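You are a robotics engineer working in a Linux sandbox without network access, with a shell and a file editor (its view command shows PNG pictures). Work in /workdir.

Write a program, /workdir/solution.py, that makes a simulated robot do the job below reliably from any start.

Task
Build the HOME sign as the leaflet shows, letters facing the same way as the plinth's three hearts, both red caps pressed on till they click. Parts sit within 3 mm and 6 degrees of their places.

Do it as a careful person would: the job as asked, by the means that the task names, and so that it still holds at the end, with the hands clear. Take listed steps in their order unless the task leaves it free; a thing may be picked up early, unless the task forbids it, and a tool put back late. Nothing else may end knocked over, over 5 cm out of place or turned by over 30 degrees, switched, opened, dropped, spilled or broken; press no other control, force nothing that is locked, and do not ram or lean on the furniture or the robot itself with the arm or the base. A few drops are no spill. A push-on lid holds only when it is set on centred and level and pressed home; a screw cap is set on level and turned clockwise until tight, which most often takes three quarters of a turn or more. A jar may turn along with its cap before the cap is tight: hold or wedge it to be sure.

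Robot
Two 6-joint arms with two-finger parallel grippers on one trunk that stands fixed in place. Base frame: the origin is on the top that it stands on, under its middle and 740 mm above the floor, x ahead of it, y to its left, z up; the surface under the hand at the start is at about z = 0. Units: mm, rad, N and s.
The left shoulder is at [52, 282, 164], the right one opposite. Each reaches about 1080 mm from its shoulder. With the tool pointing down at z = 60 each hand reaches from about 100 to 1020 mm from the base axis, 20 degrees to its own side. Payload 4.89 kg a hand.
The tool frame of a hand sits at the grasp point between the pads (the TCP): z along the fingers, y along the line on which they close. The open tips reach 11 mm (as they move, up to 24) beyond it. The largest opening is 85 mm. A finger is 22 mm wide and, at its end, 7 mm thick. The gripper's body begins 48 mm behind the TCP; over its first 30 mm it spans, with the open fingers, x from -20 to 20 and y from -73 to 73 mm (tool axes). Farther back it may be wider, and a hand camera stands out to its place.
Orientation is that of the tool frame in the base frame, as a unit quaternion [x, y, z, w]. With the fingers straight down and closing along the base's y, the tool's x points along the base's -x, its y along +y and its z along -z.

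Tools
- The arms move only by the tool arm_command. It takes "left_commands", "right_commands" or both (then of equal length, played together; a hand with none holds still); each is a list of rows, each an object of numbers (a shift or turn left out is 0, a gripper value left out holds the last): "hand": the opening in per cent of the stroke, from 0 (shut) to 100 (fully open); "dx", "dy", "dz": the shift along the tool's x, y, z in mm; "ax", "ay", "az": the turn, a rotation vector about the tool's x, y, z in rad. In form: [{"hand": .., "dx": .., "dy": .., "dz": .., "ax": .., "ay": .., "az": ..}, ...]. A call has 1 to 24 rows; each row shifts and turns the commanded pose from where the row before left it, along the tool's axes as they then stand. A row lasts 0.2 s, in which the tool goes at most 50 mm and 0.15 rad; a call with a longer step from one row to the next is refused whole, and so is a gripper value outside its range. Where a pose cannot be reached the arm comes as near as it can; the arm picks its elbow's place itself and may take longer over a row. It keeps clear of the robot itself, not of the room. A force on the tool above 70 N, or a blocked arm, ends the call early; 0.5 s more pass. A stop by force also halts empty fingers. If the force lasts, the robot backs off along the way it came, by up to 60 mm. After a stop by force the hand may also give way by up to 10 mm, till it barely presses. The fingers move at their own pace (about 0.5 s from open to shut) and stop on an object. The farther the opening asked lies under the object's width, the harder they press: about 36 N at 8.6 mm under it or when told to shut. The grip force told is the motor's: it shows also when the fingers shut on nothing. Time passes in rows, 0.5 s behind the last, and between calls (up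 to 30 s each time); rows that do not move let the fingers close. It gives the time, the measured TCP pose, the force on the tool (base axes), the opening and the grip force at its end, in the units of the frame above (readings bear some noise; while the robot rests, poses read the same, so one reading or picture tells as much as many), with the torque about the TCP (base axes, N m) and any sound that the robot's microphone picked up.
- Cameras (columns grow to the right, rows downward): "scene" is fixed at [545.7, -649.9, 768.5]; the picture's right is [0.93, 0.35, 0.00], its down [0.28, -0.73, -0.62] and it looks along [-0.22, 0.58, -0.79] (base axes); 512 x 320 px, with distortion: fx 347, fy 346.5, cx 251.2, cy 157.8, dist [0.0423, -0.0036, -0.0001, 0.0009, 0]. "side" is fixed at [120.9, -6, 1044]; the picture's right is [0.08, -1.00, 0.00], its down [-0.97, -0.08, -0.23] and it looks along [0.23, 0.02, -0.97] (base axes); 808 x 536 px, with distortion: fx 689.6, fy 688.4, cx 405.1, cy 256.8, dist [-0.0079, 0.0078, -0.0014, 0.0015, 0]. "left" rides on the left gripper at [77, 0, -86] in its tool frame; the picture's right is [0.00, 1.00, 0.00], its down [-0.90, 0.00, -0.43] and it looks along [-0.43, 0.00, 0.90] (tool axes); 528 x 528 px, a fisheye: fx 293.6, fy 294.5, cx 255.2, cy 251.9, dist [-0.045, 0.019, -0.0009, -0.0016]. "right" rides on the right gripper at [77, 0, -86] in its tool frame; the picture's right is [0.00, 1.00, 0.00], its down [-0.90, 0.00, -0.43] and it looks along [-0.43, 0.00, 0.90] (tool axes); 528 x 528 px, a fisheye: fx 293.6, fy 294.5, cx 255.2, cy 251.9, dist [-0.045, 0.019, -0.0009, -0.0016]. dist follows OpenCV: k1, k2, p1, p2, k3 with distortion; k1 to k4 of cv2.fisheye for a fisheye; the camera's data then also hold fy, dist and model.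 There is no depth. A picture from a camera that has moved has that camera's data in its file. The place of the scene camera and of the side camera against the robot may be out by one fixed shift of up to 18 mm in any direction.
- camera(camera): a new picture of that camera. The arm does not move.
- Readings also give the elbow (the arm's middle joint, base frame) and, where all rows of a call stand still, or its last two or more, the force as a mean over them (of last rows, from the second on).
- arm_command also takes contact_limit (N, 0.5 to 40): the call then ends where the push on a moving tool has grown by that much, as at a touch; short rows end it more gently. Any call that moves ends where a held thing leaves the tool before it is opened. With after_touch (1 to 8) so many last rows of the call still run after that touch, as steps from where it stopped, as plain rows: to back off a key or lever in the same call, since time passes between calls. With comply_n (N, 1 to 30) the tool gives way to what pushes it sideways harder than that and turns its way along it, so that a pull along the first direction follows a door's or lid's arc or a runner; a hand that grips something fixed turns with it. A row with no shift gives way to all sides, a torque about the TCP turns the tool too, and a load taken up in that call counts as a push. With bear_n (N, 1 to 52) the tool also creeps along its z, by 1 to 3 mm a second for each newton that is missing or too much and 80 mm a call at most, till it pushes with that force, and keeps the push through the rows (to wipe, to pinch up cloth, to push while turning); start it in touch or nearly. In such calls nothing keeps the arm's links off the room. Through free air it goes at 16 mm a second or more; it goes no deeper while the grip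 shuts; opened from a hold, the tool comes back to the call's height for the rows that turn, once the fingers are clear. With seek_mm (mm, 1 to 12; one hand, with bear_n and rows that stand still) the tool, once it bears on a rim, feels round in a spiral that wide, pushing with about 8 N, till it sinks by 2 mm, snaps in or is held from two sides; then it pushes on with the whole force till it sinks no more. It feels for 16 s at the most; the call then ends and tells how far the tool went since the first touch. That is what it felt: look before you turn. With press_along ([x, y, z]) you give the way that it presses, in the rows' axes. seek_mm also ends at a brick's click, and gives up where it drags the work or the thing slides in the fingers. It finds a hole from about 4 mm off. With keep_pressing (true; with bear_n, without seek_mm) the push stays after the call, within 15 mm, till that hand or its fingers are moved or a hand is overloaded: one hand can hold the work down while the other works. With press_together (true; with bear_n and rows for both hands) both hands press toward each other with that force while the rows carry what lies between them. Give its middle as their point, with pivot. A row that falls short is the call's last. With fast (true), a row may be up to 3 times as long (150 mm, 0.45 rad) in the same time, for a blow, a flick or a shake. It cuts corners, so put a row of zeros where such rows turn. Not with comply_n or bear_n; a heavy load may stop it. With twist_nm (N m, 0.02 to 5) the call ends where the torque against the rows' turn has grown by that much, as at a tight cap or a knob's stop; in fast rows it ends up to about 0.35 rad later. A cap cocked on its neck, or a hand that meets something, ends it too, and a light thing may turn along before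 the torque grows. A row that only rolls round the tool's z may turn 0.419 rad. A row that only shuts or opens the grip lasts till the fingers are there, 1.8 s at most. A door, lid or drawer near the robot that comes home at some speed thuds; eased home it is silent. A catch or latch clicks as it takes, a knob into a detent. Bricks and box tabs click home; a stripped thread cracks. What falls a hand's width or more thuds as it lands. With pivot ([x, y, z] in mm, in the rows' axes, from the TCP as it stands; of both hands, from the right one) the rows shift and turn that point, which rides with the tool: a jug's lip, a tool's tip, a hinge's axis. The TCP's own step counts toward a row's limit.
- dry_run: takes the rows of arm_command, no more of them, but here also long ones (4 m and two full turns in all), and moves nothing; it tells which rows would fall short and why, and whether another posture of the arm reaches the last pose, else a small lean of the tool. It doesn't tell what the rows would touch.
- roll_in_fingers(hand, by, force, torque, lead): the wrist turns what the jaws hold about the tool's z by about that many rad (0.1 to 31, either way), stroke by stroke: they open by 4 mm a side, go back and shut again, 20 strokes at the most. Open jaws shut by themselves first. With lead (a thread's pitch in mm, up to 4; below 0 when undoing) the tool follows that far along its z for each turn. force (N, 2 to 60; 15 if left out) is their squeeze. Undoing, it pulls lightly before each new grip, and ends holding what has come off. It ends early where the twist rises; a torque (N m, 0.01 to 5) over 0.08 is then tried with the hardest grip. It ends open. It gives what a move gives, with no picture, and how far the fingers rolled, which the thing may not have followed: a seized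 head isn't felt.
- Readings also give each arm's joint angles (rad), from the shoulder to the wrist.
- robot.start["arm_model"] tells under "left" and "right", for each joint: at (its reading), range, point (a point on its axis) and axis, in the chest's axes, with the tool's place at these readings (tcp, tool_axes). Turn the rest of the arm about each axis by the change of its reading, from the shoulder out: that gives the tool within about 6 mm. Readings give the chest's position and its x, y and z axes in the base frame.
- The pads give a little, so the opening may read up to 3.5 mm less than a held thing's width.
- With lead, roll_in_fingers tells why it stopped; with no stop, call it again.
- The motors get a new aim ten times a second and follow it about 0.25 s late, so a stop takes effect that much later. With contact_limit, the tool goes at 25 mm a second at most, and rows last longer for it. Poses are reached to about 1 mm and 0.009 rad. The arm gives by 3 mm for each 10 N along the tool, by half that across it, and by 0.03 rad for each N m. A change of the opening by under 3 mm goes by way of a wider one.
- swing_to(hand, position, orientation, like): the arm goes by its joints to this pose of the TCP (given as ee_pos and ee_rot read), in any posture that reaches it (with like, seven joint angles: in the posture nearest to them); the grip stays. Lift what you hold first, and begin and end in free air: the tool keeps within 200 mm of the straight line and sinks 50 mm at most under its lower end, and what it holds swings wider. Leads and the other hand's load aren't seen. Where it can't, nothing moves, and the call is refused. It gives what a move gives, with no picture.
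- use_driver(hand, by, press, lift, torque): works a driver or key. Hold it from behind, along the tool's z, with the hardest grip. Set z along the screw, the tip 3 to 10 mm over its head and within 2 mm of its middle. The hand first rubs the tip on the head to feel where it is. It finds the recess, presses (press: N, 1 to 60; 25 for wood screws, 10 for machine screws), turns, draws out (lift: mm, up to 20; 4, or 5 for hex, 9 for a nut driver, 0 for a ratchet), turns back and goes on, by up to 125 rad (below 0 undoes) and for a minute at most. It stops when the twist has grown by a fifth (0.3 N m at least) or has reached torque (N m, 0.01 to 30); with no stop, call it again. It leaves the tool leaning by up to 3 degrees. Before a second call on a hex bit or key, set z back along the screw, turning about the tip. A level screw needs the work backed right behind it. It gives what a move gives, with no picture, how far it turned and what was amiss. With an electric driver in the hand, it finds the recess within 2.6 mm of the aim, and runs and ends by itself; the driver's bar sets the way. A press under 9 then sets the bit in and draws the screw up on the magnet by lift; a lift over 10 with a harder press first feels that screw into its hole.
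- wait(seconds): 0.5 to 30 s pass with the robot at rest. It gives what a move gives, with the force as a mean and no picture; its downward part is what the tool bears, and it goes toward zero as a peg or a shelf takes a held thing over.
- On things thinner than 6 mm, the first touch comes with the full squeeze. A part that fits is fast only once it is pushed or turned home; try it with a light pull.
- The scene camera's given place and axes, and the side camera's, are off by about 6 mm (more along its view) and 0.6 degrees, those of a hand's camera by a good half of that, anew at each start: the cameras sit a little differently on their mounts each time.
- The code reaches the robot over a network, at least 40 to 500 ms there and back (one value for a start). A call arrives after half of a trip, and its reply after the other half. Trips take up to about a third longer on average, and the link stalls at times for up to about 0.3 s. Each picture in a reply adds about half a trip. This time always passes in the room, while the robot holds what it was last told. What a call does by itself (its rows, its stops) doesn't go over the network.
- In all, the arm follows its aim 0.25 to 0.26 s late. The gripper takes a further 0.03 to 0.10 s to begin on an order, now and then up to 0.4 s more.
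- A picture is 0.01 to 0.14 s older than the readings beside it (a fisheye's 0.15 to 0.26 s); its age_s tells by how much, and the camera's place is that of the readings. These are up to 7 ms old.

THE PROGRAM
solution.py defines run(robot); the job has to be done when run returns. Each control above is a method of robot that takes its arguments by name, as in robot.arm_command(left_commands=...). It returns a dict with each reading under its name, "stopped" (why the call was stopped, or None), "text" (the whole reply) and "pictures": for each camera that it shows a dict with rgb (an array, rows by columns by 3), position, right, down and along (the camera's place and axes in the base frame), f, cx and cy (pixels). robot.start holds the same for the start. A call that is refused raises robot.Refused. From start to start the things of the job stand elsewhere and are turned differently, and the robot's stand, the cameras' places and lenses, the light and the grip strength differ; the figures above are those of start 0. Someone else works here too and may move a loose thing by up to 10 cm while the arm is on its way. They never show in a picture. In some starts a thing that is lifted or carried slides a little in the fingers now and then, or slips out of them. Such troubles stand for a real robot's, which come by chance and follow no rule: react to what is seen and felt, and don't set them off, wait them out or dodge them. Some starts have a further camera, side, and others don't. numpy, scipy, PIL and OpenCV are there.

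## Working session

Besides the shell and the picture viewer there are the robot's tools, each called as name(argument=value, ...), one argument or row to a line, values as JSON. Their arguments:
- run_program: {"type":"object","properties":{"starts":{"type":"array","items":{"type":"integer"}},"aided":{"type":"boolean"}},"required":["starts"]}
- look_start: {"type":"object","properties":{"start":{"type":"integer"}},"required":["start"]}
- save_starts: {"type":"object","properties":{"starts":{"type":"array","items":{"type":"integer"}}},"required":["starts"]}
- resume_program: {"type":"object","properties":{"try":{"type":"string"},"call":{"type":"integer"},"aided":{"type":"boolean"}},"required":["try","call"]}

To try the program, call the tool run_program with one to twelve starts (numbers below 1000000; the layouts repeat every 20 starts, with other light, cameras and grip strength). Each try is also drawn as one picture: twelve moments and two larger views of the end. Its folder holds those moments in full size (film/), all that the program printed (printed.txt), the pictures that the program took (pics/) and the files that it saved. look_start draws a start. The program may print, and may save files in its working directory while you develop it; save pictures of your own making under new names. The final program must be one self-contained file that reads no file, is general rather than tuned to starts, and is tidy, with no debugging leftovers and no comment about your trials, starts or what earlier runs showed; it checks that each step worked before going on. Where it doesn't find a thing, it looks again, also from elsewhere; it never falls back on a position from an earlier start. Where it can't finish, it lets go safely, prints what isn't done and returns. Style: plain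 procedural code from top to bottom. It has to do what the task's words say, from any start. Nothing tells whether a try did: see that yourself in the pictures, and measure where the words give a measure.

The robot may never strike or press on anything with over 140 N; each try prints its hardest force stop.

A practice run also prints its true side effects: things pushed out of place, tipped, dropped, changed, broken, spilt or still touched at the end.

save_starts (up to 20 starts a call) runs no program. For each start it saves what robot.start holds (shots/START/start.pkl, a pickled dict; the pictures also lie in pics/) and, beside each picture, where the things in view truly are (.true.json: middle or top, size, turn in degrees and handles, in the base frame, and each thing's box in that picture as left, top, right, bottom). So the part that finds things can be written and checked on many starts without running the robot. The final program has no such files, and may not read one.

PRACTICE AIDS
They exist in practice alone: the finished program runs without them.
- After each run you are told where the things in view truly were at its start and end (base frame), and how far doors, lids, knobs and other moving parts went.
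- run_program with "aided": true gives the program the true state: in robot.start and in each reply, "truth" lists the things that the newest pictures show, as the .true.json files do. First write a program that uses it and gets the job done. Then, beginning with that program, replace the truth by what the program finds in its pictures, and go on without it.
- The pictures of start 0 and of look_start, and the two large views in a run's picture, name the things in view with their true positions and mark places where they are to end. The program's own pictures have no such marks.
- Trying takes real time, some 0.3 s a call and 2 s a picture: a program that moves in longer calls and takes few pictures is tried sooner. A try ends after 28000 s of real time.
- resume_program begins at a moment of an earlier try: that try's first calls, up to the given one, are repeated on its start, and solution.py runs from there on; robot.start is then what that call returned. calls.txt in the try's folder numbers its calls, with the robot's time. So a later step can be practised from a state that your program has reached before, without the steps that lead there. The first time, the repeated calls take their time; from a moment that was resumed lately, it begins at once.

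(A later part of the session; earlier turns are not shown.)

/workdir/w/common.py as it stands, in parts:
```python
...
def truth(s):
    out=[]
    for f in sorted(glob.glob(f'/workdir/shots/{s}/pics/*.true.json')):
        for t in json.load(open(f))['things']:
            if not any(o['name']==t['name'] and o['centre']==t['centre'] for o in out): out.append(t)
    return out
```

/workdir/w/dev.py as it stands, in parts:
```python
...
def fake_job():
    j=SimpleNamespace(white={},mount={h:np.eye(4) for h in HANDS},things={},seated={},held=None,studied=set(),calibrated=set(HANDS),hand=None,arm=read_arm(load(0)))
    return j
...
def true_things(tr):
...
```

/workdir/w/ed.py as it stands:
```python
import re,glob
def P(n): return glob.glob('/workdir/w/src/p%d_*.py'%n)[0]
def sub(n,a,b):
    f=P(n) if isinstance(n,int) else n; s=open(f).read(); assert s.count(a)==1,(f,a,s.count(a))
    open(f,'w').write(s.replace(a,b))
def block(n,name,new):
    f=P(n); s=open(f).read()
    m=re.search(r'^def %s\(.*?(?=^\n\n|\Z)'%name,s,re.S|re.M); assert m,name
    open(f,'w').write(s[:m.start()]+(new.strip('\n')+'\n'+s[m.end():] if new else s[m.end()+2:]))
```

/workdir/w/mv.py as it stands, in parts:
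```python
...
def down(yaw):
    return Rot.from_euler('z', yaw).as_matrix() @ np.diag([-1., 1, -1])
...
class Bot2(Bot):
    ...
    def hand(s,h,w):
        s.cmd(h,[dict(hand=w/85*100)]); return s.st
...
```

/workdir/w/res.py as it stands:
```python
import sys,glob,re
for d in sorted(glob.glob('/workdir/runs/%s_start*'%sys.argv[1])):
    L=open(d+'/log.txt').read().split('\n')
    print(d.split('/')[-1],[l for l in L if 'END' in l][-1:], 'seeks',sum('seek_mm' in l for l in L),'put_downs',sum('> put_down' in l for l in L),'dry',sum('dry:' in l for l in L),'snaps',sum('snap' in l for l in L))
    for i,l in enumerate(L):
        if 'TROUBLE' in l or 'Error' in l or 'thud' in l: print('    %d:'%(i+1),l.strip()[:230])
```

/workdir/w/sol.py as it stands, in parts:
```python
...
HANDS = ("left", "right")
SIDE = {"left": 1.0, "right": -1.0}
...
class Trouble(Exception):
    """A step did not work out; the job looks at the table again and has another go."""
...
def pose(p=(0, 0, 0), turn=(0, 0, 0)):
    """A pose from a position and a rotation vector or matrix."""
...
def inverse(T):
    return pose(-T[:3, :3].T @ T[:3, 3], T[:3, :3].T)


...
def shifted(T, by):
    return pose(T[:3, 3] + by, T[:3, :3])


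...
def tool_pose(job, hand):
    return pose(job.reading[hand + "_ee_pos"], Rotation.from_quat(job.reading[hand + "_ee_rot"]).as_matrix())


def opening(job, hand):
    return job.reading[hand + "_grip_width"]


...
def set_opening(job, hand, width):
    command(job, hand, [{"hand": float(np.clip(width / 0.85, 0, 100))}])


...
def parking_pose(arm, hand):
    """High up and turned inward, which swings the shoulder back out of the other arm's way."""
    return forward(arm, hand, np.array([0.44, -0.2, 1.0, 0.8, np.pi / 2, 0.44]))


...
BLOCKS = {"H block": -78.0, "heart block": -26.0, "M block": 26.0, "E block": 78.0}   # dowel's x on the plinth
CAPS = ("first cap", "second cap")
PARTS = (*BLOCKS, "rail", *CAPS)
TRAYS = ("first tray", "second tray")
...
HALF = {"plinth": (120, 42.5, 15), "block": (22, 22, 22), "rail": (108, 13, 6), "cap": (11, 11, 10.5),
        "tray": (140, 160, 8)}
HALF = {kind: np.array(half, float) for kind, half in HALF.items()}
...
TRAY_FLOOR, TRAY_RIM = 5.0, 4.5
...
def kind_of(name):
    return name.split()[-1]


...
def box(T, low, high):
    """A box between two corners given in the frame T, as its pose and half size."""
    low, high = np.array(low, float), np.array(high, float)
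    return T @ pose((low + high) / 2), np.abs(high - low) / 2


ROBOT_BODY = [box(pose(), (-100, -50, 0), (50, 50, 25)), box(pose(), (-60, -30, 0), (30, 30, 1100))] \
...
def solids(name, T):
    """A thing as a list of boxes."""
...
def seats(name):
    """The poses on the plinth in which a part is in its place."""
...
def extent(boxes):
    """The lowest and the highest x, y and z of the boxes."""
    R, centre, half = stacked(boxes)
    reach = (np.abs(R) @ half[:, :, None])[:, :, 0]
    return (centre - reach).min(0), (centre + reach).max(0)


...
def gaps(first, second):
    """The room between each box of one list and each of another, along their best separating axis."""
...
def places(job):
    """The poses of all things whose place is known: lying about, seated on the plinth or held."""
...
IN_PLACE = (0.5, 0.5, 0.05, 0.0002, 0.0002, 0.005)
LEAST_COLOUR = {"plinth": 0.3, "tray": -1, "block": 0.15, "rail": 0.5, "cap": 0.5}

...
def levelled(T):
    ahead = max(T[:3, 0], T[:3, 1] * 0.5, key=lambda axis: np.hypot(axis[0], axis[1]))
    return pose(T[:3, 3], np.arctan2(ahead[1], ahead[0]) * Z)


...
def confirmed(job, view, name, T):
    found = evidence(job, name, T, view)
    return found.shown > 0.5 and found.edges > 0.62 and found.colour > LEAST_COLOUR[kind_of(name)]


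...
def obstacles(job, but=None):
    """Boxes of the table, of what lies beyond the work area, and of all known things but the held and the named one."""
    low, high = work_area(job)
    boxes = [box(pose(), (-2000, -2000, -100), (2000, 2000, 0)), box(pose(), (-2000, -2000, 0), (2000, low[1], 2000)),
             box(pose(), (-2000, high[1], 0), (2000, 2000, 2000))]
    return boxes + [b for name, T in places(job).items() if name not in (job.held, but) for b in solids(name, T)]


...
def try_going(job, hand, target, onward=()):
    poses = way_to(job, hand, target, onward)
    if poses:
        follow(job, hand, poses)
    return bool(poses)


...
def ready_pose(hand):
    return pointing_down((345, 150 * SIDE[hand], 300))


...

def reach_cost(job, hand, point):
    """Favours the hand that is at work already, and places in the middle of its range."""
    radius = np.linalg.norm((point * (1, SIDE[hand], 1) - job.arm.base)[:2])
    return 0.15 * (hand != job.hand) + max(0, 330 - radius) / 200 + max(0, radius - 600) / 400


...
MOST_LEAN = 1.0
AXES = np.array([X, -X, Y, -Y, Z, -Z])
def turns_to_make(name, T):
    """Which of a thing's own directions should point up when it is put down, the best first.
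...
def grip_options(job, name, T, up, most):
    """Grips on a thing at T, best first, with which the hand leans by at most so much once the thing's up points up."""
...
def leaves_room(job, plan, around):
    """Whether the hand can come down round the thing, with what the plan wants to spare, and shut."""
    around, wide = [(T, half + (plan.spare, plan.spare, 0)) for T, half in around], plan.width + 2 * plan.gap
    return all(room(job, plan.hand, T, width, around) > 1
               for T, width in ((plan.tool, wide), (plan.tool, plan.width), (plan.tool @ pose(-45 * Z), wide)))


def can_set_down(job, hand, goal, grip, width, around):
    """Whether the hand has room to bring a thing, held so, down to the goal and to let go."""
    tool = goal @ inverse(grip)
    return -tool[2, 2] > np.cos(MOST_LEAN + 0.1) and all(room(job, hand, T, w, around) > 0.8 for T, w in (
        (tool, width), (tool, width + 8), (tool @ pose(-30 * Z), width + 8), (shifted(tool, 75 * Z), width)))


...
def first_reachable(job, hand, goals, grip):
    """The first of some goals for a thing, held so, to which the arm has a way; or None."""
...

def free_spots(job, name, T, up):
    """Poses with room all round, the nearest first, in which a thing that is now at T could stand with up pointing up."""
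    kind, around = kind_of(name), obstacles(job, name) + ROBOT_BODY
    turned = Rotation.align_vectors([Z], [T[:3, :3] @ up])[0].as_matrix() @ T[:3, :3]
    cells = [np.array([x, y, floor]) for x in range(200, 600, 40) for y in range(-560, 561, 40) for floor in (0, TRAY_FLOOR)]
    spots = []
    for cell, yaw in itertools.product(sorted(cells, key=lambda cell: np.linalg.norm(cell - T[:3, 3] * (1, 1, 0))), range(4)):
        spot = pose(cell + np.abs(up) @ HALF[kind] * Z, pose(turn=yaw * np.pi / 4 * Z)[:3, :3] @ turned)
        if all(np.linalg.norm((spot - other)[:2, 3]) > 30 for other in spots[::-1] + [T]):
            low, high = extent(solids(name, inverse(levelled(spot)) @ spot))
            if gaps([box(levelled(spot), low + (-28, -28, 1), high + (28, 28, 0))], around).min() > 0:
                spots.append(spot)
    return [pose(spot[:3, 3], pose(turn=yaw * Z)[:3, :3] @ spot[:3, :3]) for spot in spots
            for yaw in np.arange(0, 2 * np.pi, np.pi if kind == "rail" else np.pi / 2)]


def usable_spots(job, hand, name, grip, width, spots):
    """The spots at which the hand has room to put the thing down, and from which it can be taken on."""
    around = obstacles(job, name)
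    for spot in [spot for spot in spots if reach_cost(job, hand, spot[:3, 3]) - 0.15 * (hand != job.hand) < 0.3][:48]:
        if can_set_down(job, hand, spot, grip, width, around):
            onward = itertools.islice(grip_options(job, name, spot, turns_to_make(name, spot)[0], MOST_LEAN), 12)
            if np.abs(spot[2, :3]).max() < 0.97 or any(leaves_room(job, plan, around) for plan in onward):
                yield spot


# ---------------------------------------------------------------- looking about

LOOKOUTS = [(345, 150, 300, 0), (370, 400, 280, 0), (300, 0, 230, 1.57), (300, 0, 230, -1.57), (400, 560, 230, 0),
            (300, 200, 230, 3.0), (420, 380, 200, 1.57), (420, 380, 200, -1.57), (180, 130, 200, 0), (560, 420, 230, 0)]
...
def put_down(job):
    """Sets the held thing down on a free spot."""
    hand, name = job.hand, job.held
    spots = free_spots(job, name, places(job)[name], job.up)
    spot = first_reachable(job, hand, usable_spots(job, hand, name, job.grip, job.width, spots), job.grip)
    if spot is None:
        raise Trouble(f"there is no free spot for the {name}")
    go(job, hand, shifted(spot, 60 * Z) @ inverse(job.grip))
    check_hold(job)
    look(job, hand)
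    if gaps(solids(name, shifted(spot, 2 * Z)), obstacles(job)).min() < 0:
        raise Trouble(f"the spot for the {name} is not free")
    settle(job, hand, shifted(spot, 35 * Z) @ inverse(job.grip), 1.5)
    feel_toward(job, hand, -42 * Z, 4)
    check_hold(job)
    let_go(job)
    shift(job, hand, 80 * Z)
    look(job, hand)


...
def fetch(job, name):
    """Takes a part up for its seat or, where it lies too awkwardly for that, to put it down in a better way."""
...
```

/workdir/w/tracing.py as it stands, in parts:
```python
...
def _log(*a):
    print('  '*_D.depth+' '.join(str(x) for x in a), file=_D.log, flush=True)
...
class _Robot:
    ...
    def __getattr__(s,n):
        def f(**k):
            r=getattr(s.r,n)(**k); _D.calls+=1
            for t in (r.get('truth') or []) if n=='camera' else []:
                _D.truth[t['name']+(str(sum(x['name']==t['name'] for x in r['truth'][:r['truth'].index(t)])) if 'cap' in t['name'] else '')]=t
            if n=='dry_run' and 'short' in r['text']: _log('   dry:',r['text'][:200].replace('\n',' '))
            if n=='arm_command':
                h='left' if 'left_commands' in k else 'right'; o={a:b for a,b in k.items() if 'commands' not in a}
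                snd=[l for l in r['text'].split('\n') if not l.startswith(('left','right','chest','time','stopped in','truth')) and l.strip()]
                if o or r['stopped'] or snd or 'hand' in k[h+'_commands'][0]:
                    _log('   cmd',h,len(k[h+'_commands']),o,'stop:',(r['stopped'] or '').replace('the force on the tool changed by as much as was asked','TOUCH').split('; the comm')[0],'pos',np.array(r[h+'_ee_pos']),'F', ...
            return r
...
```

View /workdir/w/a.png

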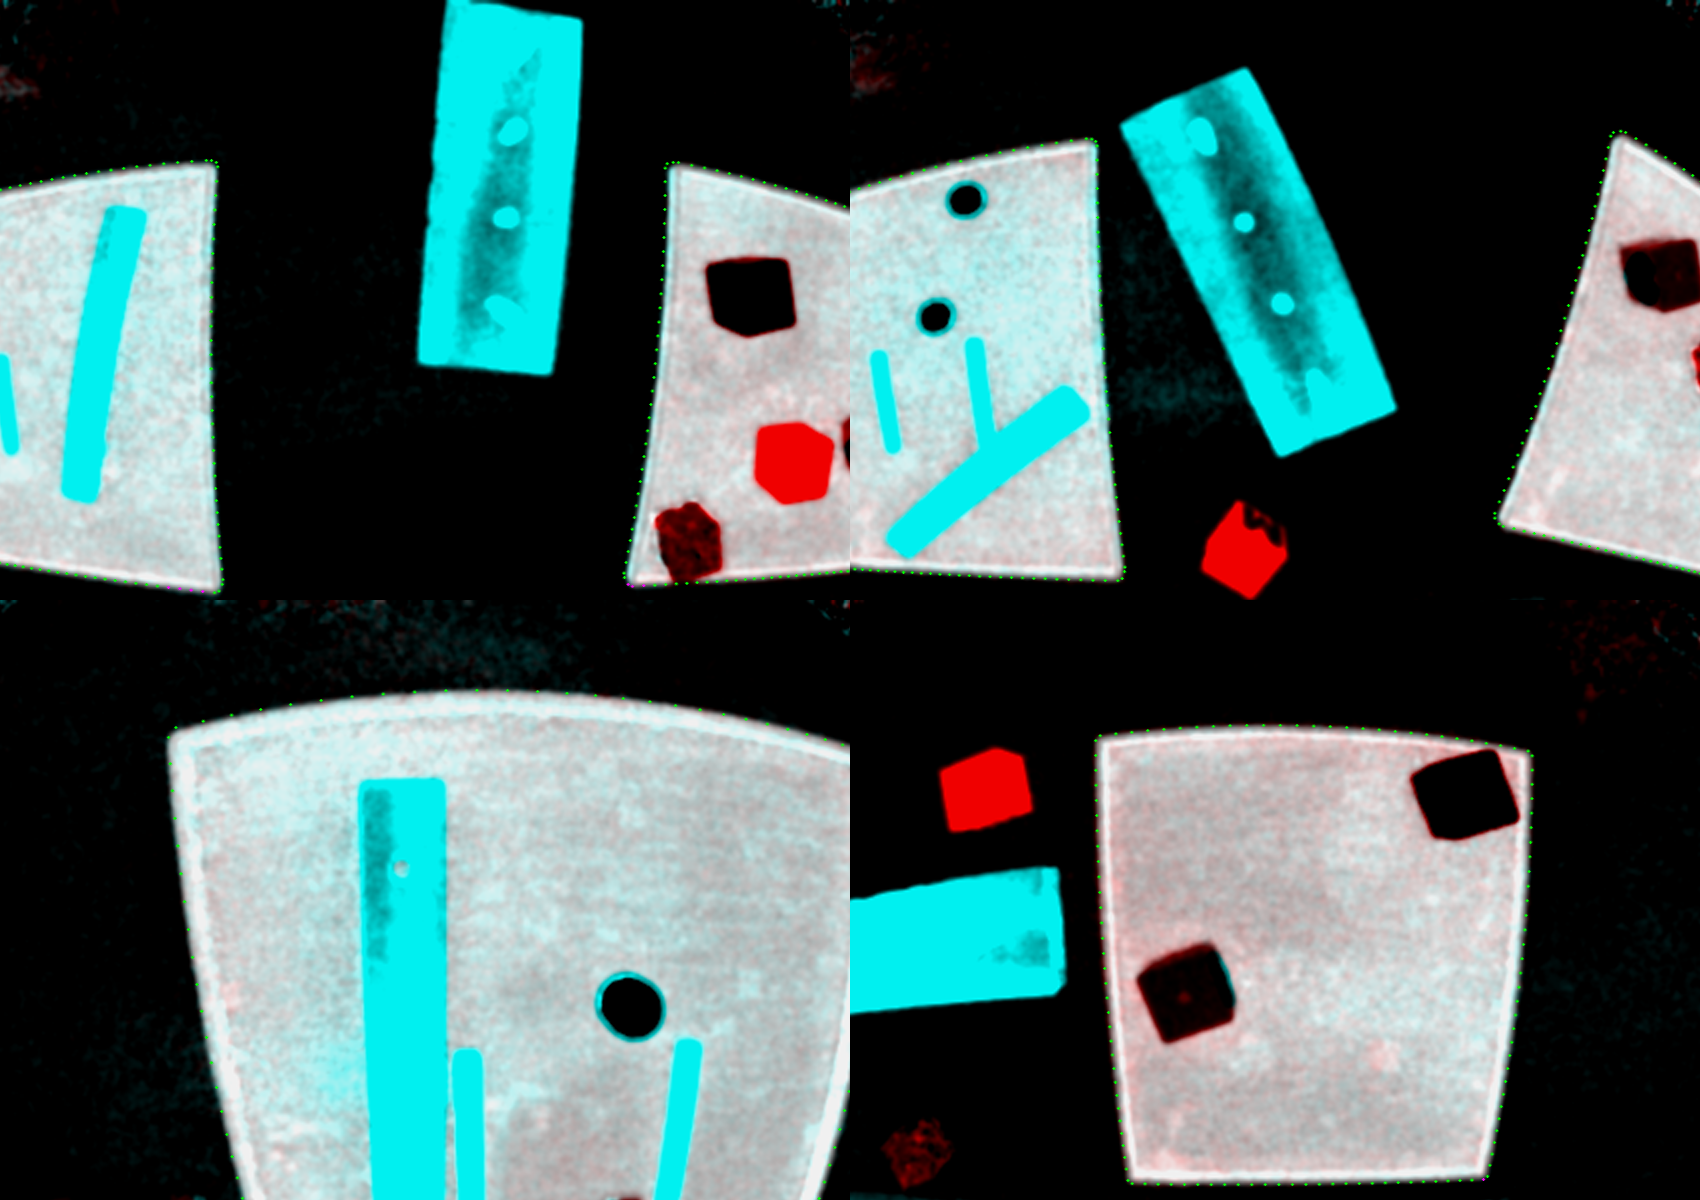

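```bash
cd /workdir/w; python3 - <<'E'
from ed import *
sub(4,'LEAST_COLOUR = {"plinth": 0.3, "tray": -1, "block": 0.15, "rail": 0.5, "cap": 0.5}','LEAST_COLOUR = {"plinth": 0.3, "tray": 0.4, "block": 0.15, "rail": 0.5, "cap": 0.5}')
sub(4,'found.edges > 0.62 and','found.edges > (0.5 if name in TRAYS else 0.62) and')
E
cat common.py; ls ../shots | tr '\n' ' '
cat > t5.py <<'E'
from dev import *
import sol
from common import truth
kind=sys.argv[1]; rng=np.random.default_rng(int(sys.argv[2]))
def set_tool(job,h,T,w=85):
    job.reading.update({h+'_ee_pos':T[:3,3],h+'_ee_rot':Rotation.from_matrix(T[:3,:3]).as_quat(),h+'_grip_width':w})
sol.robot_reaches=lambda *a:True
def follow(job,h,poses,step=0): set_tool(job,h,poses[-1],opening(job,h))
sol.follow=follow
sol.set_opening=lambda job,h,w: job.reading.update({h+'_grip_width':w})
sol.study=lambda job,n,*a: job.studied.add(n)
def pick(job,name,plan,chances):
    set_tool(job,plan.hand,shifted(plan.tool,110*Z),plan.width); job.held,job.grip,job.width,job.up,job.chances=name,plan.grip,plan.width,plan.up,chances; del job.things[name]
    job.log.append('%s%s lean%.0f'%('SEAT ' if chances else '',plan.hand[0],np.degrees(np.arccos(-plan.tool[2,2]))))
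sol.pick=pick
for s in range(20):
    job=fake_job(); job.reading={}; job.hand='right'; job.log=[]; job.loose=set()
    set_tool(job,'right',ready_pose('right')); set_tool(job,'left',parking_pose(job.arm,'left'))
    job.things=true_things(truth(s))
    name={'block':list(BLOCKS)[rng.integers(4)],'cap':CAPS[0],'rail':'rail'}[kind]
    for n in PARTS[:PARTS.index(name)]: job.things.pop(n,None); job.seated[n]=seats(n)[0]
    if name not in job.things or 'plinth' not in job.things or 'leaflet' not in job.things: print(s,'skip'); continue
    home=job.things.pop(name)[:3,3]
    turns={'block':[X*np.pi/2,-X*np.pi/2,Y*np.pi/2,-Y*np.pi/2,X*np.pi],'cap':[X*np.pi/2],'rail':[X*np.pi/2]}[kind]; turn=turns[rng.integers(len(turns))]
    while True:
        R=pose(turn=rng.uniform(0,6.3)*Z)@pose(turn=turn); f=rng.uniform(0,1)**2
        p=(1-f)*home+f*job.things['plinth'][:3,3]+rng.normal(size=3)*50
        ok=False
        for fl in (0,5):
            p[2]=fl+np.abs(R[2,:3])@HALF[kind]+0.01; T=pose(p,R[:3,:3])
            if gaps(solids(name,T),obstacles(job)+ROBOT_BODY).min()>0: ok=True; break
        if ok: break
    job.things[name]=T; t=time.time(); res='?'
    try:
        for k in range(6):
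            fetch(job,name)
            if job.chances: res='ok'; break
            spots=free_spots(job,name,places(job)[name],job.up)
            spot=first_reachable(job,job.hand,usable_spots(job,job.hand,name,job.grip,job.width,spots),job.grip)
            if spot is None: raise Trouble('no spot')
            job.log[-1]+='>%.0f@%s'%(np.degrees(np.arccos(-(spot@inverse(job.grip))[2,2])),spot[:2,3].round())
            up=spot[2,:3]; ax=AXES[np.argmax(AXES@up)] if kind!='rail' or abs(up[2])<0.5 else np.sign(up[2])*Z
            R=Rotation.align_vectors([Z],[spot[:3,:3]@ax])[0].as_matrix()@spot[:3,:3]
            fl=spot[2,3]-np.abs(up)@HALF[kind]
            job.things[name]=pose((*spot[:2,3],fl+np.abs(ax)@HALF[kind]),R); job.held=None; set_tool(job,job.hand,ready_pose(job.hand))
    except Trouble as e: res=str(e)
    print(s,name,T[:3,3].round(),turn.round(1),res,job.log,'%.0fs'%(time.time()-t),flush=True)
E
(timeout 560 python3 t5.py block 0 > o1.txt 2>&1 &) ; timeout 560 python3 t5.py cap 0 > o2.txt 2>&1; sleep 5; cat o1.txt o2.txt
```

```text
import pickle, json, glob, numpy as np, cv2
def load(s): return pickle.load(open(f'/workdir/shots/{s}/start.pkl','rb'))
def truth(s):
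    out=[]
    for f in sorted(glob.glob(f'/workdir/shots/{s}/pics/*.true.json')):
        for t in json.load(open(f))['things']:
            if not any(o['name']==t['name'] and o['centre']==t['centre'] for o in out): out.append(t)
    return out
0 1 10 11 12 13 14 15 16 17 18 19 2 3 4 5 6 7 8 9 0 E block [420. 151.  27.] [-0.  -1.6 -0. ] ok ['l lean32>35@[440.  40.]', 'SEAT l lean0'] 2s
1 H block [ 457. -118.   22.] [1.6 0.  0. ] ok ['r lean32>35@[440. -80.]', 'SEAT r lean0'] 3s
2 E block [340.  33.  27.] [3.1 0.  0. ] ok ['r lean32>35@[ 440. -120.]', 'r lean32>35@[ 480. -120.]', 'SEAT r lean0'] 5s
3 H block [465.  80.  27.] [3.1 0.  0. ] ok ['l lean32>35@[480. -40.]', 'r lean32>35@[440. -40.]', 'SEAT r lean0'] 5s
4 E block [322. 420.  27.] [-1.6 -0.  -0. ] ok ['l lean24>43@[320. 520.]', 'SEAT l lean0'] 3s
5 heart block [209. -75.  22.] [-0.  -1.6 -0. ] ok ['r lean24>43@[240. -40.]', 'SEAT r lean0'] 3s
6 E block [265.  35.  22.] [1.6 0.  0. ] ok ['r lean24>43@[280.  80.]', 'SEAT r lean0'] 3s
7 heart block [291. 197.  27.] [3.1 0.  0. ] ok ['r lean32>35@[440.  40.]', 'r lean32>35@[480.  40.]', 'SEAT r lean0'] 5s
8 H block [ 99. 122.  22.] [-0.  -1.6 -0. ] ok ['r lean32>35@[200.  40.]', 'SEAT r lean0'] 2s
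9 E block [209. -77.  22.] [3.1 0.  0. ] ok ['r lean24>43@[320. -80.]', 'r lean32>35@[360. -80.]', 'SEAT r lean0'] 5s
10 heart block [307. 302.  27.] [-0.  -1.6 -0. ] ok ['r lean24>43@[400.   0.]', 'SEAT r lean0'] 3s
11 H block [ 194. -163.   22.] [0.  1.6 0. ] ok ['r lean32>35@[ 200. -120.]', 'SEAT r lean0'] 3s
12 heart block [348. -27.  22.] [3.1 0.  0. ] ok ['r lean32>35@[320. -40.]', 'r lean32>35@[280. -40.]', 'SEAT r lean0'] 5s
13 E block [259. 130.  22.] [1.6 0.  0. ] ok ['r lean32>35@[240. 160.]', 'SEAT r lean0'] 3s
14 H block [194. -90.  22.] [1.6 0.  0. ] ok ['r lean0>0@[200.  80.]', 'r lean32>35@[200. 120.]', 'SEAT r lean0'] 6s
15 M block [315. -28.  22.] [-0.  -1.6 -0. ] ok ['l lean32>35@[ 320. -120.]', 'SEAT l lean0'] 3s
16 H block [337.  86.  22.] [-0.  -1.6 -0. ] ok ['r lean32>35@[400.  80.]', 'SEAT r lean0'] 2s
17 M block [246. 149.  27.] [-0.  -1.6 -0. ] ok ['r lean32>35@[360. -80.]', 'SEAT r lean0'] 3s
18 H block [362. 277.  27.] [0.  1.6 0. ] ok ['l lean32>35@[560. 280.]', 'SEAT l lean0'] 2s
19 heart block [391. 215.  27.] [3.1 0.  0. ] ok ['r lean32>35@[440. -40.]', 'r lean32>35@[440. -80.]', 'SEAT r lean0'] 5s
0 first cap [432. -96.  11.] [1.6 0.  0. ] ok ['r lean24>39@[480. -80.]', 'SEAT r lean0'] 3s
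1 first cap [ 242. -274.   16.] [1.6 0.  0. ] ok ['l lean16>47@[ 200. -200.]', 'SEAT l lean0'] 7s
2 first cap [ 445. -268.   11.] [1.6 0.  0. ] ok ['r lean24>39@[ 480. -280.]', 'SEAT r lean0'] 2s
3 first cap [ 283. -199.   11.] [1.6 0.  0. ] ok ['r lean24>39@[ 320. -200.]', 'SEAT r lean0'] 3s
4 first cap [ 325. -174.   16.] [1.6 0.  0. ] ok ['r lean24>39@[ 440. -240.]', 'SEAT r lean0'] 4s
5 first cap [ 245. -304.   16.] [1.6 0.  0. ] ok ['r lean24>39@[ 400. -200.]', 'SEAT r lean0'] 3s
6 first cap [ 345. -125.   11.] [1.6 0.  0. ] ok ['r lean33>33@[ 400. -120.]', 'SEAT r lean0'] 4s
7 first cap [ 319. -181.   11.] [1.6 0.  0. ] ok ['r lean24>39@[ 240. -200.]', 'SEAT r lean0'] 2s
8 first cap [ 240. -255.   16.] [1.6 0.  0. ] ok ['r lean24>39@[280. -80.]', 'SEAT r lean0'] 3s
9 first cap [ 253. -104.   11.] [1.6 0.  0. ] ok ['r lean18>49@[200. -80.]', 'SEAT r lean0'] 5s
10 first cap [ 359. -482.   16.] [1.6 0.  0. ] ok ['r lean24>39@[ 400. -400.]', 'SEAT r lean0'] 2s
11 first cap [ 411. -287.   11.] [1.6 0.  0. ] ok ['r lean24>39@[ 400. -320.]', 'SEAT r lean0'] 3s
12 first cap [ 311. -327.   16.] [1.6 0.  0. ] ok ['r lean24>39@[ 400. -320.]', 'SEAT r lean0'] 4s
```

```bash
cd /workdir/w; pgrep -af t5.py; tail -8 o2.txt
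```

```text
5 first cap [ 245. -304.   16.] [1.6 0.  0. ] ok ['r lean24>39@[ 400. -200.]', 'SEAT r lean0'] 3s
6 first cap [ 345. -125.   11.] [1.6 0.  0. ] ok ['r lean33>33@[ 400. -120.]', 'SEAT r lean0'] 4s
7 first cap [ 319. -181.   11.] [1.6 0.  0. ] ok ['r lean24>39@[ 240. -200.]', 'SEAT r lean0'] 2s
8 first cap [ 240. -255.   16.] [1.6 0.  0. ] ok ['r lean24>39@[280. -80.]', 'SEAT r lean0'] 3s
9 first cap [ 253. -104.   11.] [1.6 0.  0. ] ok ['r lean18>49@[200. -80.]', 'SEAT r lean0'] 5s
10 first cap [ 359. -482.   16.] [1.6 0.  0. ] ok ['r lean24>39@[ 400. -400.]', 'SEAT r lean0'] 2s
11 first cap [ 411. -287.   11.] [1.6 0.  0. ] ok ['r lean24>39@[ 400. -320.]', 'SEAT r lean0'] 3s
12 first cap [ 311. -327.   16.] [1.6 0.  0. ] ok ['r lean24>39@[ 400. -320.]', 'SEAT r lean0'] 4s
```

```bash
cd /workdir/w; sed -i 's/^    job.things\[name\]=T; t=time.time(); res=.?.$/    if len(sys.argv)>3 and s<int(sys.argv[3]): continue\n    job.things[name]=T; t=time.time(); res="?"; import faulthandler; faulthandler.dump_traceback_later(60,exit=True)/' t5.py; (timeout 200 python3 t5.py rail 0 > o1.txt 2>&1 &); timeout 200 python3 t5.py cap 0 13 2>&1 | tail -20; sleep 20; cat o1.txt
```

```text
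Timeout (0:01:00)!
Thread 0x00007fd1d470a780 (most recent call first):
  File "/workdir/w/sol.py", line 984 in grip_options
  File "/workdir/w/sol.py", line 1062 in <genexpr>
  File "/workdir/w/sol.py", line 1062 in usable_spots
  File "/workdir/w/sol.py", line 1409 in approach
  File "/workdir/w/sol.py", line 1439 in fetch
  File "/workdir/w/t5.py", line 37 in <module>
0 rail [ 384. -372.   13.] [1.6 0.  0. ] ok ['r lean0>40@[ 400. -320.]', 'SEAT r lean0'] 4s
1 rail [ 406. -330.   18.] [1.6 0.  0. ] ok ['r lean0>40@[ 560. -560.]', 'SEAT r lean0'] 3s
2 rail [ 347. -463.   18.] [1.6 0.  0. ] ok ['r lean0>40@[ 480. -240.]', 'SEAT r lean0'] 3s
3 rail [  70. -173.   13.] [1.6 0.  0. ] ok ['l lean0>40@[ 480. -120.]', 'SEAT r lean0'] 5s
4 rail [ 247. -279.   18.] [1.6 0.  0. ] ok ['l lean0>40@[560. 240.]', 'SEAT l lean0'] 13s
5 rail [ 345. -298.   18.] [1.6 0.  0. ] ok ['r lean0>40@[200. -40.]', 'SEAT r lean0'] 3s
6 rail [ 336. -347.   18.] [1.6 0.  0. ] ok ['r lean0>40@[ 320. -520.]', 'SEAT r lean0'] 3s
7 rail [ 366. -368.   18.] [1.6 0.  0. ] ok ['r lean0>40@[ 560. -560.]', 'SEAT r lean0'] 3s
8 rail [383. -93.  13.] [1.6 0.  0. ] ok ['r lean0>40@[320. -80.]', 'SEAT r lean0'] 4s
9 rail [ 360. -525.   18.] [1.6 0.  0. ] ok ['r lean0>40@[ 360. -200.]', 'SEAT r lean0'] 3s
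10 rail [ 351. -263.   18.] [1.6 0.  0. ] ok ['r lean0>40@[360. -80.]', 'SEAT r lean0'] 2s
11 rail [ 280. -488.   18.] [1.6 0.  0. ] ok ['r lean8>40@[ 400. -280.]', 'SEAT r lean0'] 3s
12 rail [ 301. -383.   18.] [1.6 0.  0. ] ok ['r lean0>40@[ 520. -480.]', 'SEAT r lean0'] 5s
13 rail [ 397. -424.   18.] [1.6 0.  0. ] ok ['r lean0>40@[400.   0.]', 'SEAT r lean0'] 3s
14 rail [ 279. -323.   18.] [1.6 0.  0. ] ok ['r lean16>42@[440.  80.]', 'SEAT r lean0'] 3s
15 rail [ 173. -131.   13.] [1.6 0.  0. ] ok ['l lean0>40@[ 200. -160.]', 'SEAT l lean0'] 6s
16 rail [409.  92.  13.] [1.6 0.  0. ] ok ['l lean0>40@[480. 440.]', 'SEAT l lean24'] 6s
17 rail [ 339. -487.   18.] [1.6 0.  0. ] ok ['r lean0>40@[ 400. -280.]', 'SEAT r lean0'] 3s
18 rail [ 246. -368.   18.] [1.6 0.  0. ] ok ['l lean16>42@[480.   0.]', 'SEAT l lean0'] 3s
```

```bash
cd /workdir/w; python3 - <<'E'
from ed import *
block(5,'free_spots','''
def free_spots(job, name, T, up):
    """Poses with room all round, the nearest first, in which a thing that is now at T could stand with up pointing up."""
    kind, around = kind_of(name), obstacles(job, name) + ROBOT_BODY
    turned = Rotation.align_vectors([Z], [T[:3, :3] @ up])[0].as_matrix() @ T[:3, :3]
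    cells = [np.array([x, y, floor]) for x in range(200, 600, 40) for y in range(-560, 561, 40) for floor in (0, TRAY_FLOOR)]
    cells.sort(key=lambda cell: np.linalg.norm(cell - T[:3, 3] * (1, 1, 0)))
    taken = [T]
    for cell, yaw in itertools.product(cells, np.arange(4) * np.pi / 4):
        spot = pose(cell + np.abs(up) @ HALF[kind] * Z, pose(turn=yaw * Z)[:3, :3] @ turned)
        if all(np.linalg.norm((spot - other)[:2, 3]) > 30 for other in taken):
            low, high = extent(solids(name, inverse(levelled(spot)) @ spot))
            if gaps([box(levelled(spot), low + (-28, -28, 1), high + (28, 28, 0))], around).min() > 0:
                taken.append(spot)
                for turn in np.arange(0, 2 * np.pi, np.pi if kind == "rail" else np.pi / 2):
                    yield pose(spot[:3, 3], pose(turn=turn * Z)[:3, :3] @ spot[:3, :3])


def good_spots(job, name, T, up):
    """For each hand, some free spots within its easy reach, from which the thing can also be taken on."""
    around, spots = obstacles(job, name), {hand: [] for hand in HANDS}
    for spot in free_spots(job, name, T, up):
        hands = [hand for hand in HANDS if len(spots[hand]) < 32 and awkwardness(job, hand, spot[:3, 3]) < 0.3]
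        onward = itertools.islice(grip_options(job, name, spot, turns_to_make(name, spot)[0], MOST_LEAN), 250)
        if hands and (np.abs(up).max() < 1 or up[2] > 0 or any(leaves_room(job, plan, around) for plan in onward)):
            for hand in hands:
                spots[hand].append(spot)
    return spots
''')
block(5,'usable_spots','''
def usable_spots(job, hand, name, grip, width, spots):
    """The spots at which the hand has room to put the thing down."""
    around = obstacles(job, name)
    return (spot for spot in spots[hand] if can_set_down(job, hand, spot, grip, width, around))
''')
block(5,'reach_cost','''
def awkwardness(job, hand, point):
    """Grows as a point lies nearer to the arm's base, or farther from it, than is easy."""
    radius = np.linalg.norm((point * (1, SIDE[hand], 1) - job.arm.base)[:2])
    return max(0, 330 - radius) / 200 + max(0, radius - 600) / 400


def reach_cost(job, hand, point):
    """Favours the hand that is at work already, and places in the middle of its range."""
    return 0.15 * (hand != job.hand) + awkwardness(job, hand, point)
''')
sub(6,'spots = free_spots(','spots = good_spots(')
sub(7,'spots = free_spots(','spots = good_spots(')
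E
sed -i 's/spots=free_spots(/spots=good_spots(/; s/dump_traceback_later(60/dump_traceback_later(150/' t5.py; (timeout 300 python3 t5.py block 1 > o1.txt 2>&1 &); timeout 300 python3 t5.py cap 0 11 2>&1 | tail -12; sleep 45; cat o1.txt
```

```text
11 first cap [ 411. -287.   11.] [1.6 0.  0. ] ok ['r lean24>39@[ 400. -320.]', 'SEAT r lean0'] 4s
12 first cap [ 311. -327.   16.] [1.6 0.  0. ] ok ['r lean24>39@[ 400. -320.]', 'SEAT r lean0'] 4s
13 first cap [ 217. -121.   11.] [1.6 0.  0. ] ok ['r lean0>0@[ 200. -160.]', 'r lean24>39@[ 200. -120.]', 'SEAT r lean0'] 65s
14 first cap [ 255. -318.   16.] [1.6 0.  0. ] ok ['l lean24>39@[ 360. -200.]', 'SEAT r lean0'] 3s
15 first cap [ 278. -188.   11.] [1.6 0.  0. ] ok ['r lean24>39@[ 240. -200.]', 'SEAT l lean0'] 3s
16 first cap [225. 179.  11.] [1.6 0.  0. ] ok ['r lean24>39@[200. 160.]', 'SEAT r lean0'] 3s
17 first cap [ 344. -279.   11.] [1.6 0.  0. ] ok ['r lean24>39@[ 400. -280.]', 'SEAT r lean0'] 3s
18 first cap [ 424. -138.   11.] [1.6 0.  0. ] ok ['r lean22>49@[ 480. -120.]', 'SEAT r lean0'] 8s
19 first cap [ 352. -310.   16.] [1.6 0.  0. ] ok ['r lean32>31@[ 440. -320.]', 'SEAT r lean0'] 3s
0 heart block [343. 258.  27.] [0.  1.6 0. ] ok ['r lean32>35@[200.  40.]', 'SEAT r lean0'] 3s
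1 E block [ 176. -185.   22.] [1.6 0.  0. ] ok ['r lean32>35@[ 200. -160.]', 'SEAT l lean0'] 3s
2 E block [331. 109.  27.] [-1.6 -0.  -0. ] ok ['r lean32>35@[ 440. -120.]', 'SEAT r lean0'] 3s
3 E block [278.  84.  27.] [-1.6 -0.  -0. ] ok ['r lean32>35@[440. -40.]', 'SEAT r lean0'] 3s
4 heart block [406. 124.  22.] [3.1 0.  0. ] ok ['l lean32>35@[440.  80.]', 'l lean24>43@[440.  40.]', 'SEAT l lean0'] 6s
5 E block [200. -85.  22.] [1.6 0.  0. ] ok ['r lean24>43@[240. -40.]', 'SEAT r lean0'] 3s
6 heart block [133. 119.  22.] [-1.6 -0.  -0. ] ok ['r lean32>35@[200.  80.]', 'SEAT r lean0'] 3s
7 heart block [377. 317.  27.] [1.6 0.  0. ] ok ['l lean24>43@[360. 440.]', 'SEAT l lean0'] 3s
8 M block [412. 205.  27.] [1.6 0.  0. ] ok ['r lean32>35@[480. -80.]', 'SEAT r lean0'] 3s
9 H block [177. 167.  27.] [-1.6 -0.  -0. ] ok ['r lean32>35@[320. -80.]', 'SEAT r lean0'] 3s
10 E block [94. 43. 22.] [1.6 0.  0. ] ok ['r lean16>16@[360. -80.]', 'l lean32>35@[400. -80.]', 'SEAT l lean0'] 8s
11 H block [371. 103.  27.] [1.6 0.  0. ] ok ['r lean32>35@[ 320. -120.]', 'SEAT r lean0'] 3s
12 H block [250.  16.  22.] [3.1 0.  0. ] ok ['r lean32>35@[280.   0.]', 'r lean32>35@[320.   0.]', 'SEAT r lean0'] 5s
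13 E block [232. 295.  22.] [-0.  -1.6 -0. ] ok ['l lean32>35@[280. 240.]', 'SEAT l lean0'] 3s
14 E block [251. 276.  22.] [0.  1.6 0. ] ok ['r lean32>35@[240. 240.]', 'SEAT r lean0'] 2s
15 H block [286. 101.  22.] [3.1 0.  0. ] ok ['r lean32>35@[ 280. -120.]', 'r lean32>35@[ 320. -120.]', 'SEAT r lean0'] 4s
16 E block [269. 375.  22.] [-1.6 -0.  -0. ] ok ['r lean0>0@[360. 120.]', 'l lean16>51@[440.  80.]', 'SEAT l lean0'] 25s
17 heart block [ 473. -188.   22.] [-1.6 -0.  -0. ] ok ['r lean24>43@[ 480. -240.]', 'SEAT r lean0'] 2s
18 E block [432. 280.  27.] [-1.6 -0.  -0. ] ok ['l lean32>35@[560. 280.]', 'SEAT l lean0'] 2s
19 M block [397. 118.  22.] [-0.  -1.6 -0. ] ok ['l lean32>35@[440.  80.]', 'SEAT l lean0'] 2s
```

```bash
cd /workdir/w; cat > drops.py <<'E'


# ---- development only: lets parts fall on purpose, to practise picking them up again
_dropped=set(); _pick=pick
def pick(job,name,plan,chances):
    _pick(job,name,plan,chances)
    if chances and name not in _dropped and name in DROP:
        _dropped.add(name); rng=np.random.default_rng(int(abs(plan.tool[0,3])*100)); T=tool_pose(job,job.hand)
        turn=rng.uniform(0.3,0.7)*rng.choice([-1,1])*(X if name=='rail' or rng.random()<0.4 else Y)
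        try_going(job,job.hand,shifted(T,25*Z)@pose(turn=turn))
        set_opening(job,job.hand,85); job.held=None; _log('!! TEST DROP',name)
        raise Trouble('test drop')
E
cat > build.py <<'E'
import glob,sys
src=''.join(open(f).read() for f in sorted(glob.glob('/workdir/w/src/p*.py')))
if 'final' not in sys.argv: src+=open('/workdir/w/tracing.py').read()
for a in sys.argv[1:]:
    if a.startswith('drop='): src+='\nDROP=%s\n'%a[5:]+open('/workdir/w/drops.py').read()
    if a.startswith('extra='): src+='\n'+open('/workdir/w/'+a[6:]).read()
compile(src,'solution.py','exec')
open('/workdir/solution.py','w').write(src); print(len(src.split('\n')),'lines')
E
python3 - <<'E'
s=open('/workdir/w/tracing.py').read()
s=s.replace("('left','right','chest','time','stopped in','truth')","('left','right','chest','time','stopped in','truth','head pan')")
s=s.replace("                o={a:b","                o={a:b").replace("if 'commands' not in a}","if 'commands' not in a and 'along' not in a}")
open('/workdir/w/tracing.py','w').write(s)
s=open('/workdir/w/res.py').read()
s=s.replace("if 'TROUBLE' in l or 'Error' in l or 'thud' in l:","if ('TROUBLE' in l and 'test drop' not in l) or 'Error' in l or 'TEST DROP' in l:")
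open('/workdir/w/res.py','w').write(s)
E
python3 build.py; python3 -m pyflakes sol.py 2>/dev/null | head
```

```text
1635 lines
```

run_program(
  starts=[41,42,47,48,49,50],
  aided=true,
)

```text
start 41: the program ran to its end; ended at 523 s after 403 calls; force stops 0; side effects: none; picture: runs/013_start41/film.png
truly, at the start (base frame, mm): sign plinth middle [315.0, -105.0, 50.0], turned -90.0 degrees; black letter block middle [481.0, -136.0, 22.0], turned 18.0 degrees; white letter block middle [358.0, 102.0, 27.0], turned -161.0 degrees; blue letter block middle [216.0, -28.0, 22.0], turned -81.0 degrees; purple letter block middle [230.0, 271.0, 27.0], turned 112.0 degrees; sign rail middle [405.0, -396.0, 19.0], turned 96.0 degrees; red dowel cap middle [234.0, -332.0, 15.0], turned -74.0 degrees; red dowel cap middle [252.0, -423.0, 15.0], turned 140.0 degrees; letter tray middle [350.0, 185.0, 8.0], turned -90.0 degrees; sign leaflet middle [638.0, -105.0, 133.0], turned -90.0 degrees; rail tray middle [358.0, -392.0, 8.0], turned -93.0 degrees
truly, at the end (base frame, mm): sign plinth middle [315.0, -105.0, 50.0], turned -90.0 degrees; black letter block middle [316.0, -27.0, 56.0], turned -90.0 degrees; white letter block middle [314.0, -79.0, 56.0], turned -90.0 degrees; blue letter block middle [316.0, -131.0, 56.0], turned -90.0 degrees; purple letter block middle [315.0, -182.0, 56.0], turned -90.0 degrees; sign rail middle [315.0, -105.0, 84.0], turned 90.0 degrees; red dowel cap middle [315.0, -183.0, 101.0], turned -81.0 degrees; red dowel cap middle [315.0, -27.0, 101.0], turned 133.0 degrees; letter tray middle [350.0, 185.0, 8.0], turned -90.0 degrees; sign leaflet middle [638.0, -105.0, 133.0], turned -90.0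 degrees
the rail did not go down on its dowel
the first cap did not go down on its dowel
the sign is built

start 42: the program ran to its end; ended at 763 s after 393 calls; force stops 0; side effects: none; picture: runs/013_start42/film.png
truly, at the start (base frame, mm): sign plinth middle [312.0, -212.0, 50.0], turned -91.0 degrees; black letter block middle [403.0, -152.0, 22.0], turned -92.0 degrees; white letter block middle [325.0, 40.0, 27.0], turned 118.0 degrees; blue letter block middle [469.0, -100.0, 22.0], turned 102.0 degrees; purple letter block middle [326.0, 172.0, 27.0], turned -53.0 degrees; sign rail middle [368.0, -564.0, 15.0], turned -48.0 degrees; red dowel cap middle [401.0, -267.0, 10.0], turned -127.0 degrees; red dowel cap middle [189.0, -174.0, 10.0], turned 36.0 degrees; sign leaflet middle [642.0, -256.0, 133.0], turned -90.0 degrees; rail tray middle [311.0, -535.0, 8.0], turned -95.0 degrees; letter tray middle [356.0, 112.0, 8.0], turned -88.0 degrees
truly, at the end (base frame, mm): sign plinth middle [312.0, -212.0, 50.0], turned -91.0 degrees; black letter block middle [314.0, -133.0, 56.0], turned -90.0 degrees; white letter block middle [313.0, -185.0, 56.0], turned -91.0 degrees; blue letter block middle [312.0, -238.0, 56.0], turned -91.0 degrees; purple letter block middle [311.0, -290.0, 56.0], turned -91.0 degrees; sign rail middle [313.0, -212.0, 84.0], turned -91.0 degrees; red dowel cap middle [311.0, -290.0, 101.0], turned -138.0 degrees; red dowel cap middle [313.0, -134.0, 101.0], turned 24.0 degrees; sign leaflet middle [642.0, -256.0, 133.0], turned -90.0 degrees; letter tray middle [356.0, 112.0, 8.0], turned -88.0 degrees
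the sign is built

start 47: the program ran to its end; ended at 735 s after 396 calls; force stops 0; side effects: none; picture: runs/013_start47/film.png
truly, at the start (base frame, mm): sign plinth middle [368.0, -110.0, 50.0], turned -12.0 degrees; black letter block middle [318.0, 147.0, 27.0], turned 155.0 degrees; white letter block middle [352.0, 316.0, 27.0], turned 139.0 degrees; blue letter block middle [255.0, 5.0, 22.0], turned -49.0 degrees; purple letter block middle [257.0, 294.0, 27.0], turned 41.0 degrees; sign rail middle [315.0, -457.0, 16.0], turned 15.0 degrees; red dowel cap middle [230.0, -310.0, 15.0], turned -88.0 degrees; red dowel cap middle [208.0, -355.0, 15.0], turned -130.0 degrees; sign leaflet middle [644.0, -44.0, 133.0], turned -90.0 degrees; letter tray middle [344.0, 224.0, 8.0], turned -81.0 degrees; rail tray middle [352.0, -385.0, 8.0], turned -89.0 degrees
truly, at the end (base frame, mm): sign plinth middle [368.0, -110.0, 50.0], turned -12.0 degrees; black letter block middle [292.0, -94.0, 56.0], turned -12.0 degrees; white letter block middle [343.0, -105.0, 56.0], turned -12.0 degrees; blue letter block middle [394.0, -116.0, 56.0], turned -11.0 degrees; purple letter block middle [445.0, -126.0, 56.0], turned -12.0 degrees; sign rail middle [368.0, -110.0, 84.0], turned -12.0 degrees; red dowel cap middle [445.0, -126.0, 101.0], turned -87.0 degrees; red dowel cap middle [292.0, -95.0, 101.0], turned -135.0 degrees; letter tray middle [344.0, 224.0, 8.0], turned -81.0 degrees; sign leaflet middle [644.0, -44.0, 133.0], turned -90.0 degrees
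the sign is built

start 48: the program ran to its end; ended at 613 s after 356 calls; force stops 0; side effects: none; picture: runs/013_start48/film.png
truly, at the start (base frame, mm): sign plinth middle [386.0, 40.0, 50.0], turned 3.0 degrees; black letter block middle [159.0, 113.0, 22.0], turned 160.0 degrees; white letter block middle [252.0, 258.0, 27.0], turned 59.0 degrees; blue letter block middle [394.0, 276.0, 27.0], turned 0.0 degrees; purple letter block middle [290.0, 366.0, 27.0], turned -55.0 degrees; sign rail middle [324.0, -93.0, 6.0], turned -18.0 degrees; red dowel cap middle [256.0, -385.0, 15.0], turned 93.0 degrees; red dowel cap middle [490.0, -209.0, 15.0], turned -14.0 degrees; sign leaflet middle [647.0, 12.0, 133.0], turned -90.0 degrees; letter tray middle [329.0, 269.0, 8.0], turned -93.0 degrees; rail tray middle [365.0, -298.0, 8.0], turned -90.0 degrees
truly, at the end (base frame, mm): sign plinth middle [386.0, 40.0, 50.0], turned 3.0 degrees; black letter block middle [308.0, 36.0, 56.0], turned 3.0 degrees; white letter block middle [360.0, 39.0, 56.0], turned 3.0 degrees; blue letter block middle [412.0, 41.0, 56.0], turned 3.0 degrees; purple letter block middle [463.0, 44.0, 56.0], turned 3.0 degrees; sign rail middle [386.0, 40.0, 84.0], turned 3.0 degrees; red dowel cap middle [308.0, 36.0, 101.0], turned 87.0 degrees; red dowel cap middle [464.0, 44.0, 102.0], turned 13.0 degrees; rail tray middle [365.0, -298.0, 8.0], turned -90.0 degrees; sign leaflet middle [647.0, 12.0, 133.0], turned -90.0 degrees
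the sign is built

start 49: the program ran to its end; ended at 497 s after 366 calls; force stops 0; side effects: none; picture: runs/013_start49/film.png
truly, at the start (base frame, mm): sign plinth middle [191.0, -182.0, 50.0], turned 163.0 degrees; black letter block middle [170.0, 178.0, 27.0], turned 44.0 degrees; white letter block middle [397.0, -21.0, 22.0], turned -93.0 degrees; blue letter block middle [360.0, 141.0, 27.0], turned 89.0 degrees; purple letter block middle [267.0, 285.0, 27.0], turned -129.0 degrees; sign rail middle [339.0, -486.0, 19.0], turned -105.0 degrees; red dowel cap middle [261.0, -36.0, 10.0], turned 31.0 degrees; red dowel cap middle [420.0, -250.0, 10.0], turned -161.0 degrees; sign leaflet middle [569.0, -238.0, 133.0], turned -90.0 degrees; letter tray middle [262.0, 182.0, 8.0], turned -98.0 degrees
truly, at the end (base frame, mm): sign plinth middle [191.0, -182.0, 50.0], turned 163.0 degrees; black letter block middle [266.0, -205.0, 56.0], turned 163.0 degrees; white letter block middle [216.0, -190.0, 56.0], turned 163.0 degrees; blue letter block middle [166.0, -174.0, 56.0], turned 163.0 degrees; purple letter block middle [117.0, -160.0, 56.0], turned 163.0 degrees; sign rail middle [191.0, -182.0, 84.0], turned -17.0 degrees; red dowel cap middle [266.0, -205.0, 101.0], turned 33.0 degrees; red dowel cap middle [117.0, -160.0, 101.0], turned -160.0 degrees; sign leaflet middle [569.0, -238.0, 133.0], turned -90.0 degrees; rail tray middle [295.0, -481.0, 8.0], turned -90.0 degrees
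the sign is built

start 50: the program ran to its end; ended at 1204 s after 759 calls; force stops 0; side effects: none; picture: runs/013_start50/film.png
truly, at the start (base frame, mm): sign plinth middle [214.0, -90.0, 50.0], turned 50.0 degrees; black letter block middle [398.0, 4.0, 22.0], turned -126.0 degrees; white letter block middle [330.0, 243.0, 27.0], turned -63.0 degrees; blue letter block middle [406.0, -161.0, 22.0], turned -93.0 degrees; purple letter block middle [222.0, 125.0, 27.0], turned -177.0 degrees; sign rail middle [333.0, -356.0, 17.0], turned -151.0 degrees; red dowel cap middle [279.0, -460.0, 15.0], turned 94.0 degrees; red dowel cap middle [207.0, -425.0, 15.0], turned -110.0 degrees; sign leaflet middle [589.0, -83.0, 133.0], turned -90.0 degrees; letter tray middle [303.0, 222.0, 8.0], turned -94.0 degrees; rail tray middle [311.0, -381.0, 8.0], turned -88.0 degrees
truly, at the end (base frame, mm): sign plinth middle [214.0, -90.0, 50.0], turned 50.0 degrees; black letter block middle [164.0, -150.0, 56.0], turned 50.0 degrees; white letter block middle [197.0, -110.0, 56.0], turned 50.0 degrees; blue letter block middle [231.0, -71.0, 56.0], turned 50.0 degrees; purple letter block middle [264.0, -31.0, 56.0], turned 50.0 degrees; sign rail middle [333.0, -356.0, 17.0], turned -151.0 degrees; red dowel cap middle [279.0, -460.0, 15.0], turned 94.0 degrees; red dowel cap middle [207.0, -425.0, 15.0], turned -110.0 degrees; sign leaflet middle [589.0, -83.0, 133.0], turned -90.0 degrees; rail tray middle [311.0, -381.0, 8.0], turned -88.0 degrees
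the M block has moved
the M block has moved
the M block has moved
the M block has moved
the M block has moved
the M block has moved
the E block did not go down on its dowel
the M block has moved
the rail has moved
the rail has moved
the rail has moved
the rail has moved
the rail has moved
the rail has moved
the rail has moved
the rail has moved
the rail has moved
the rail has moved
the rail has moved
the rail has moved
the rail has moved
the rail has moved
not done: rail, first cap, second cap not in place
```

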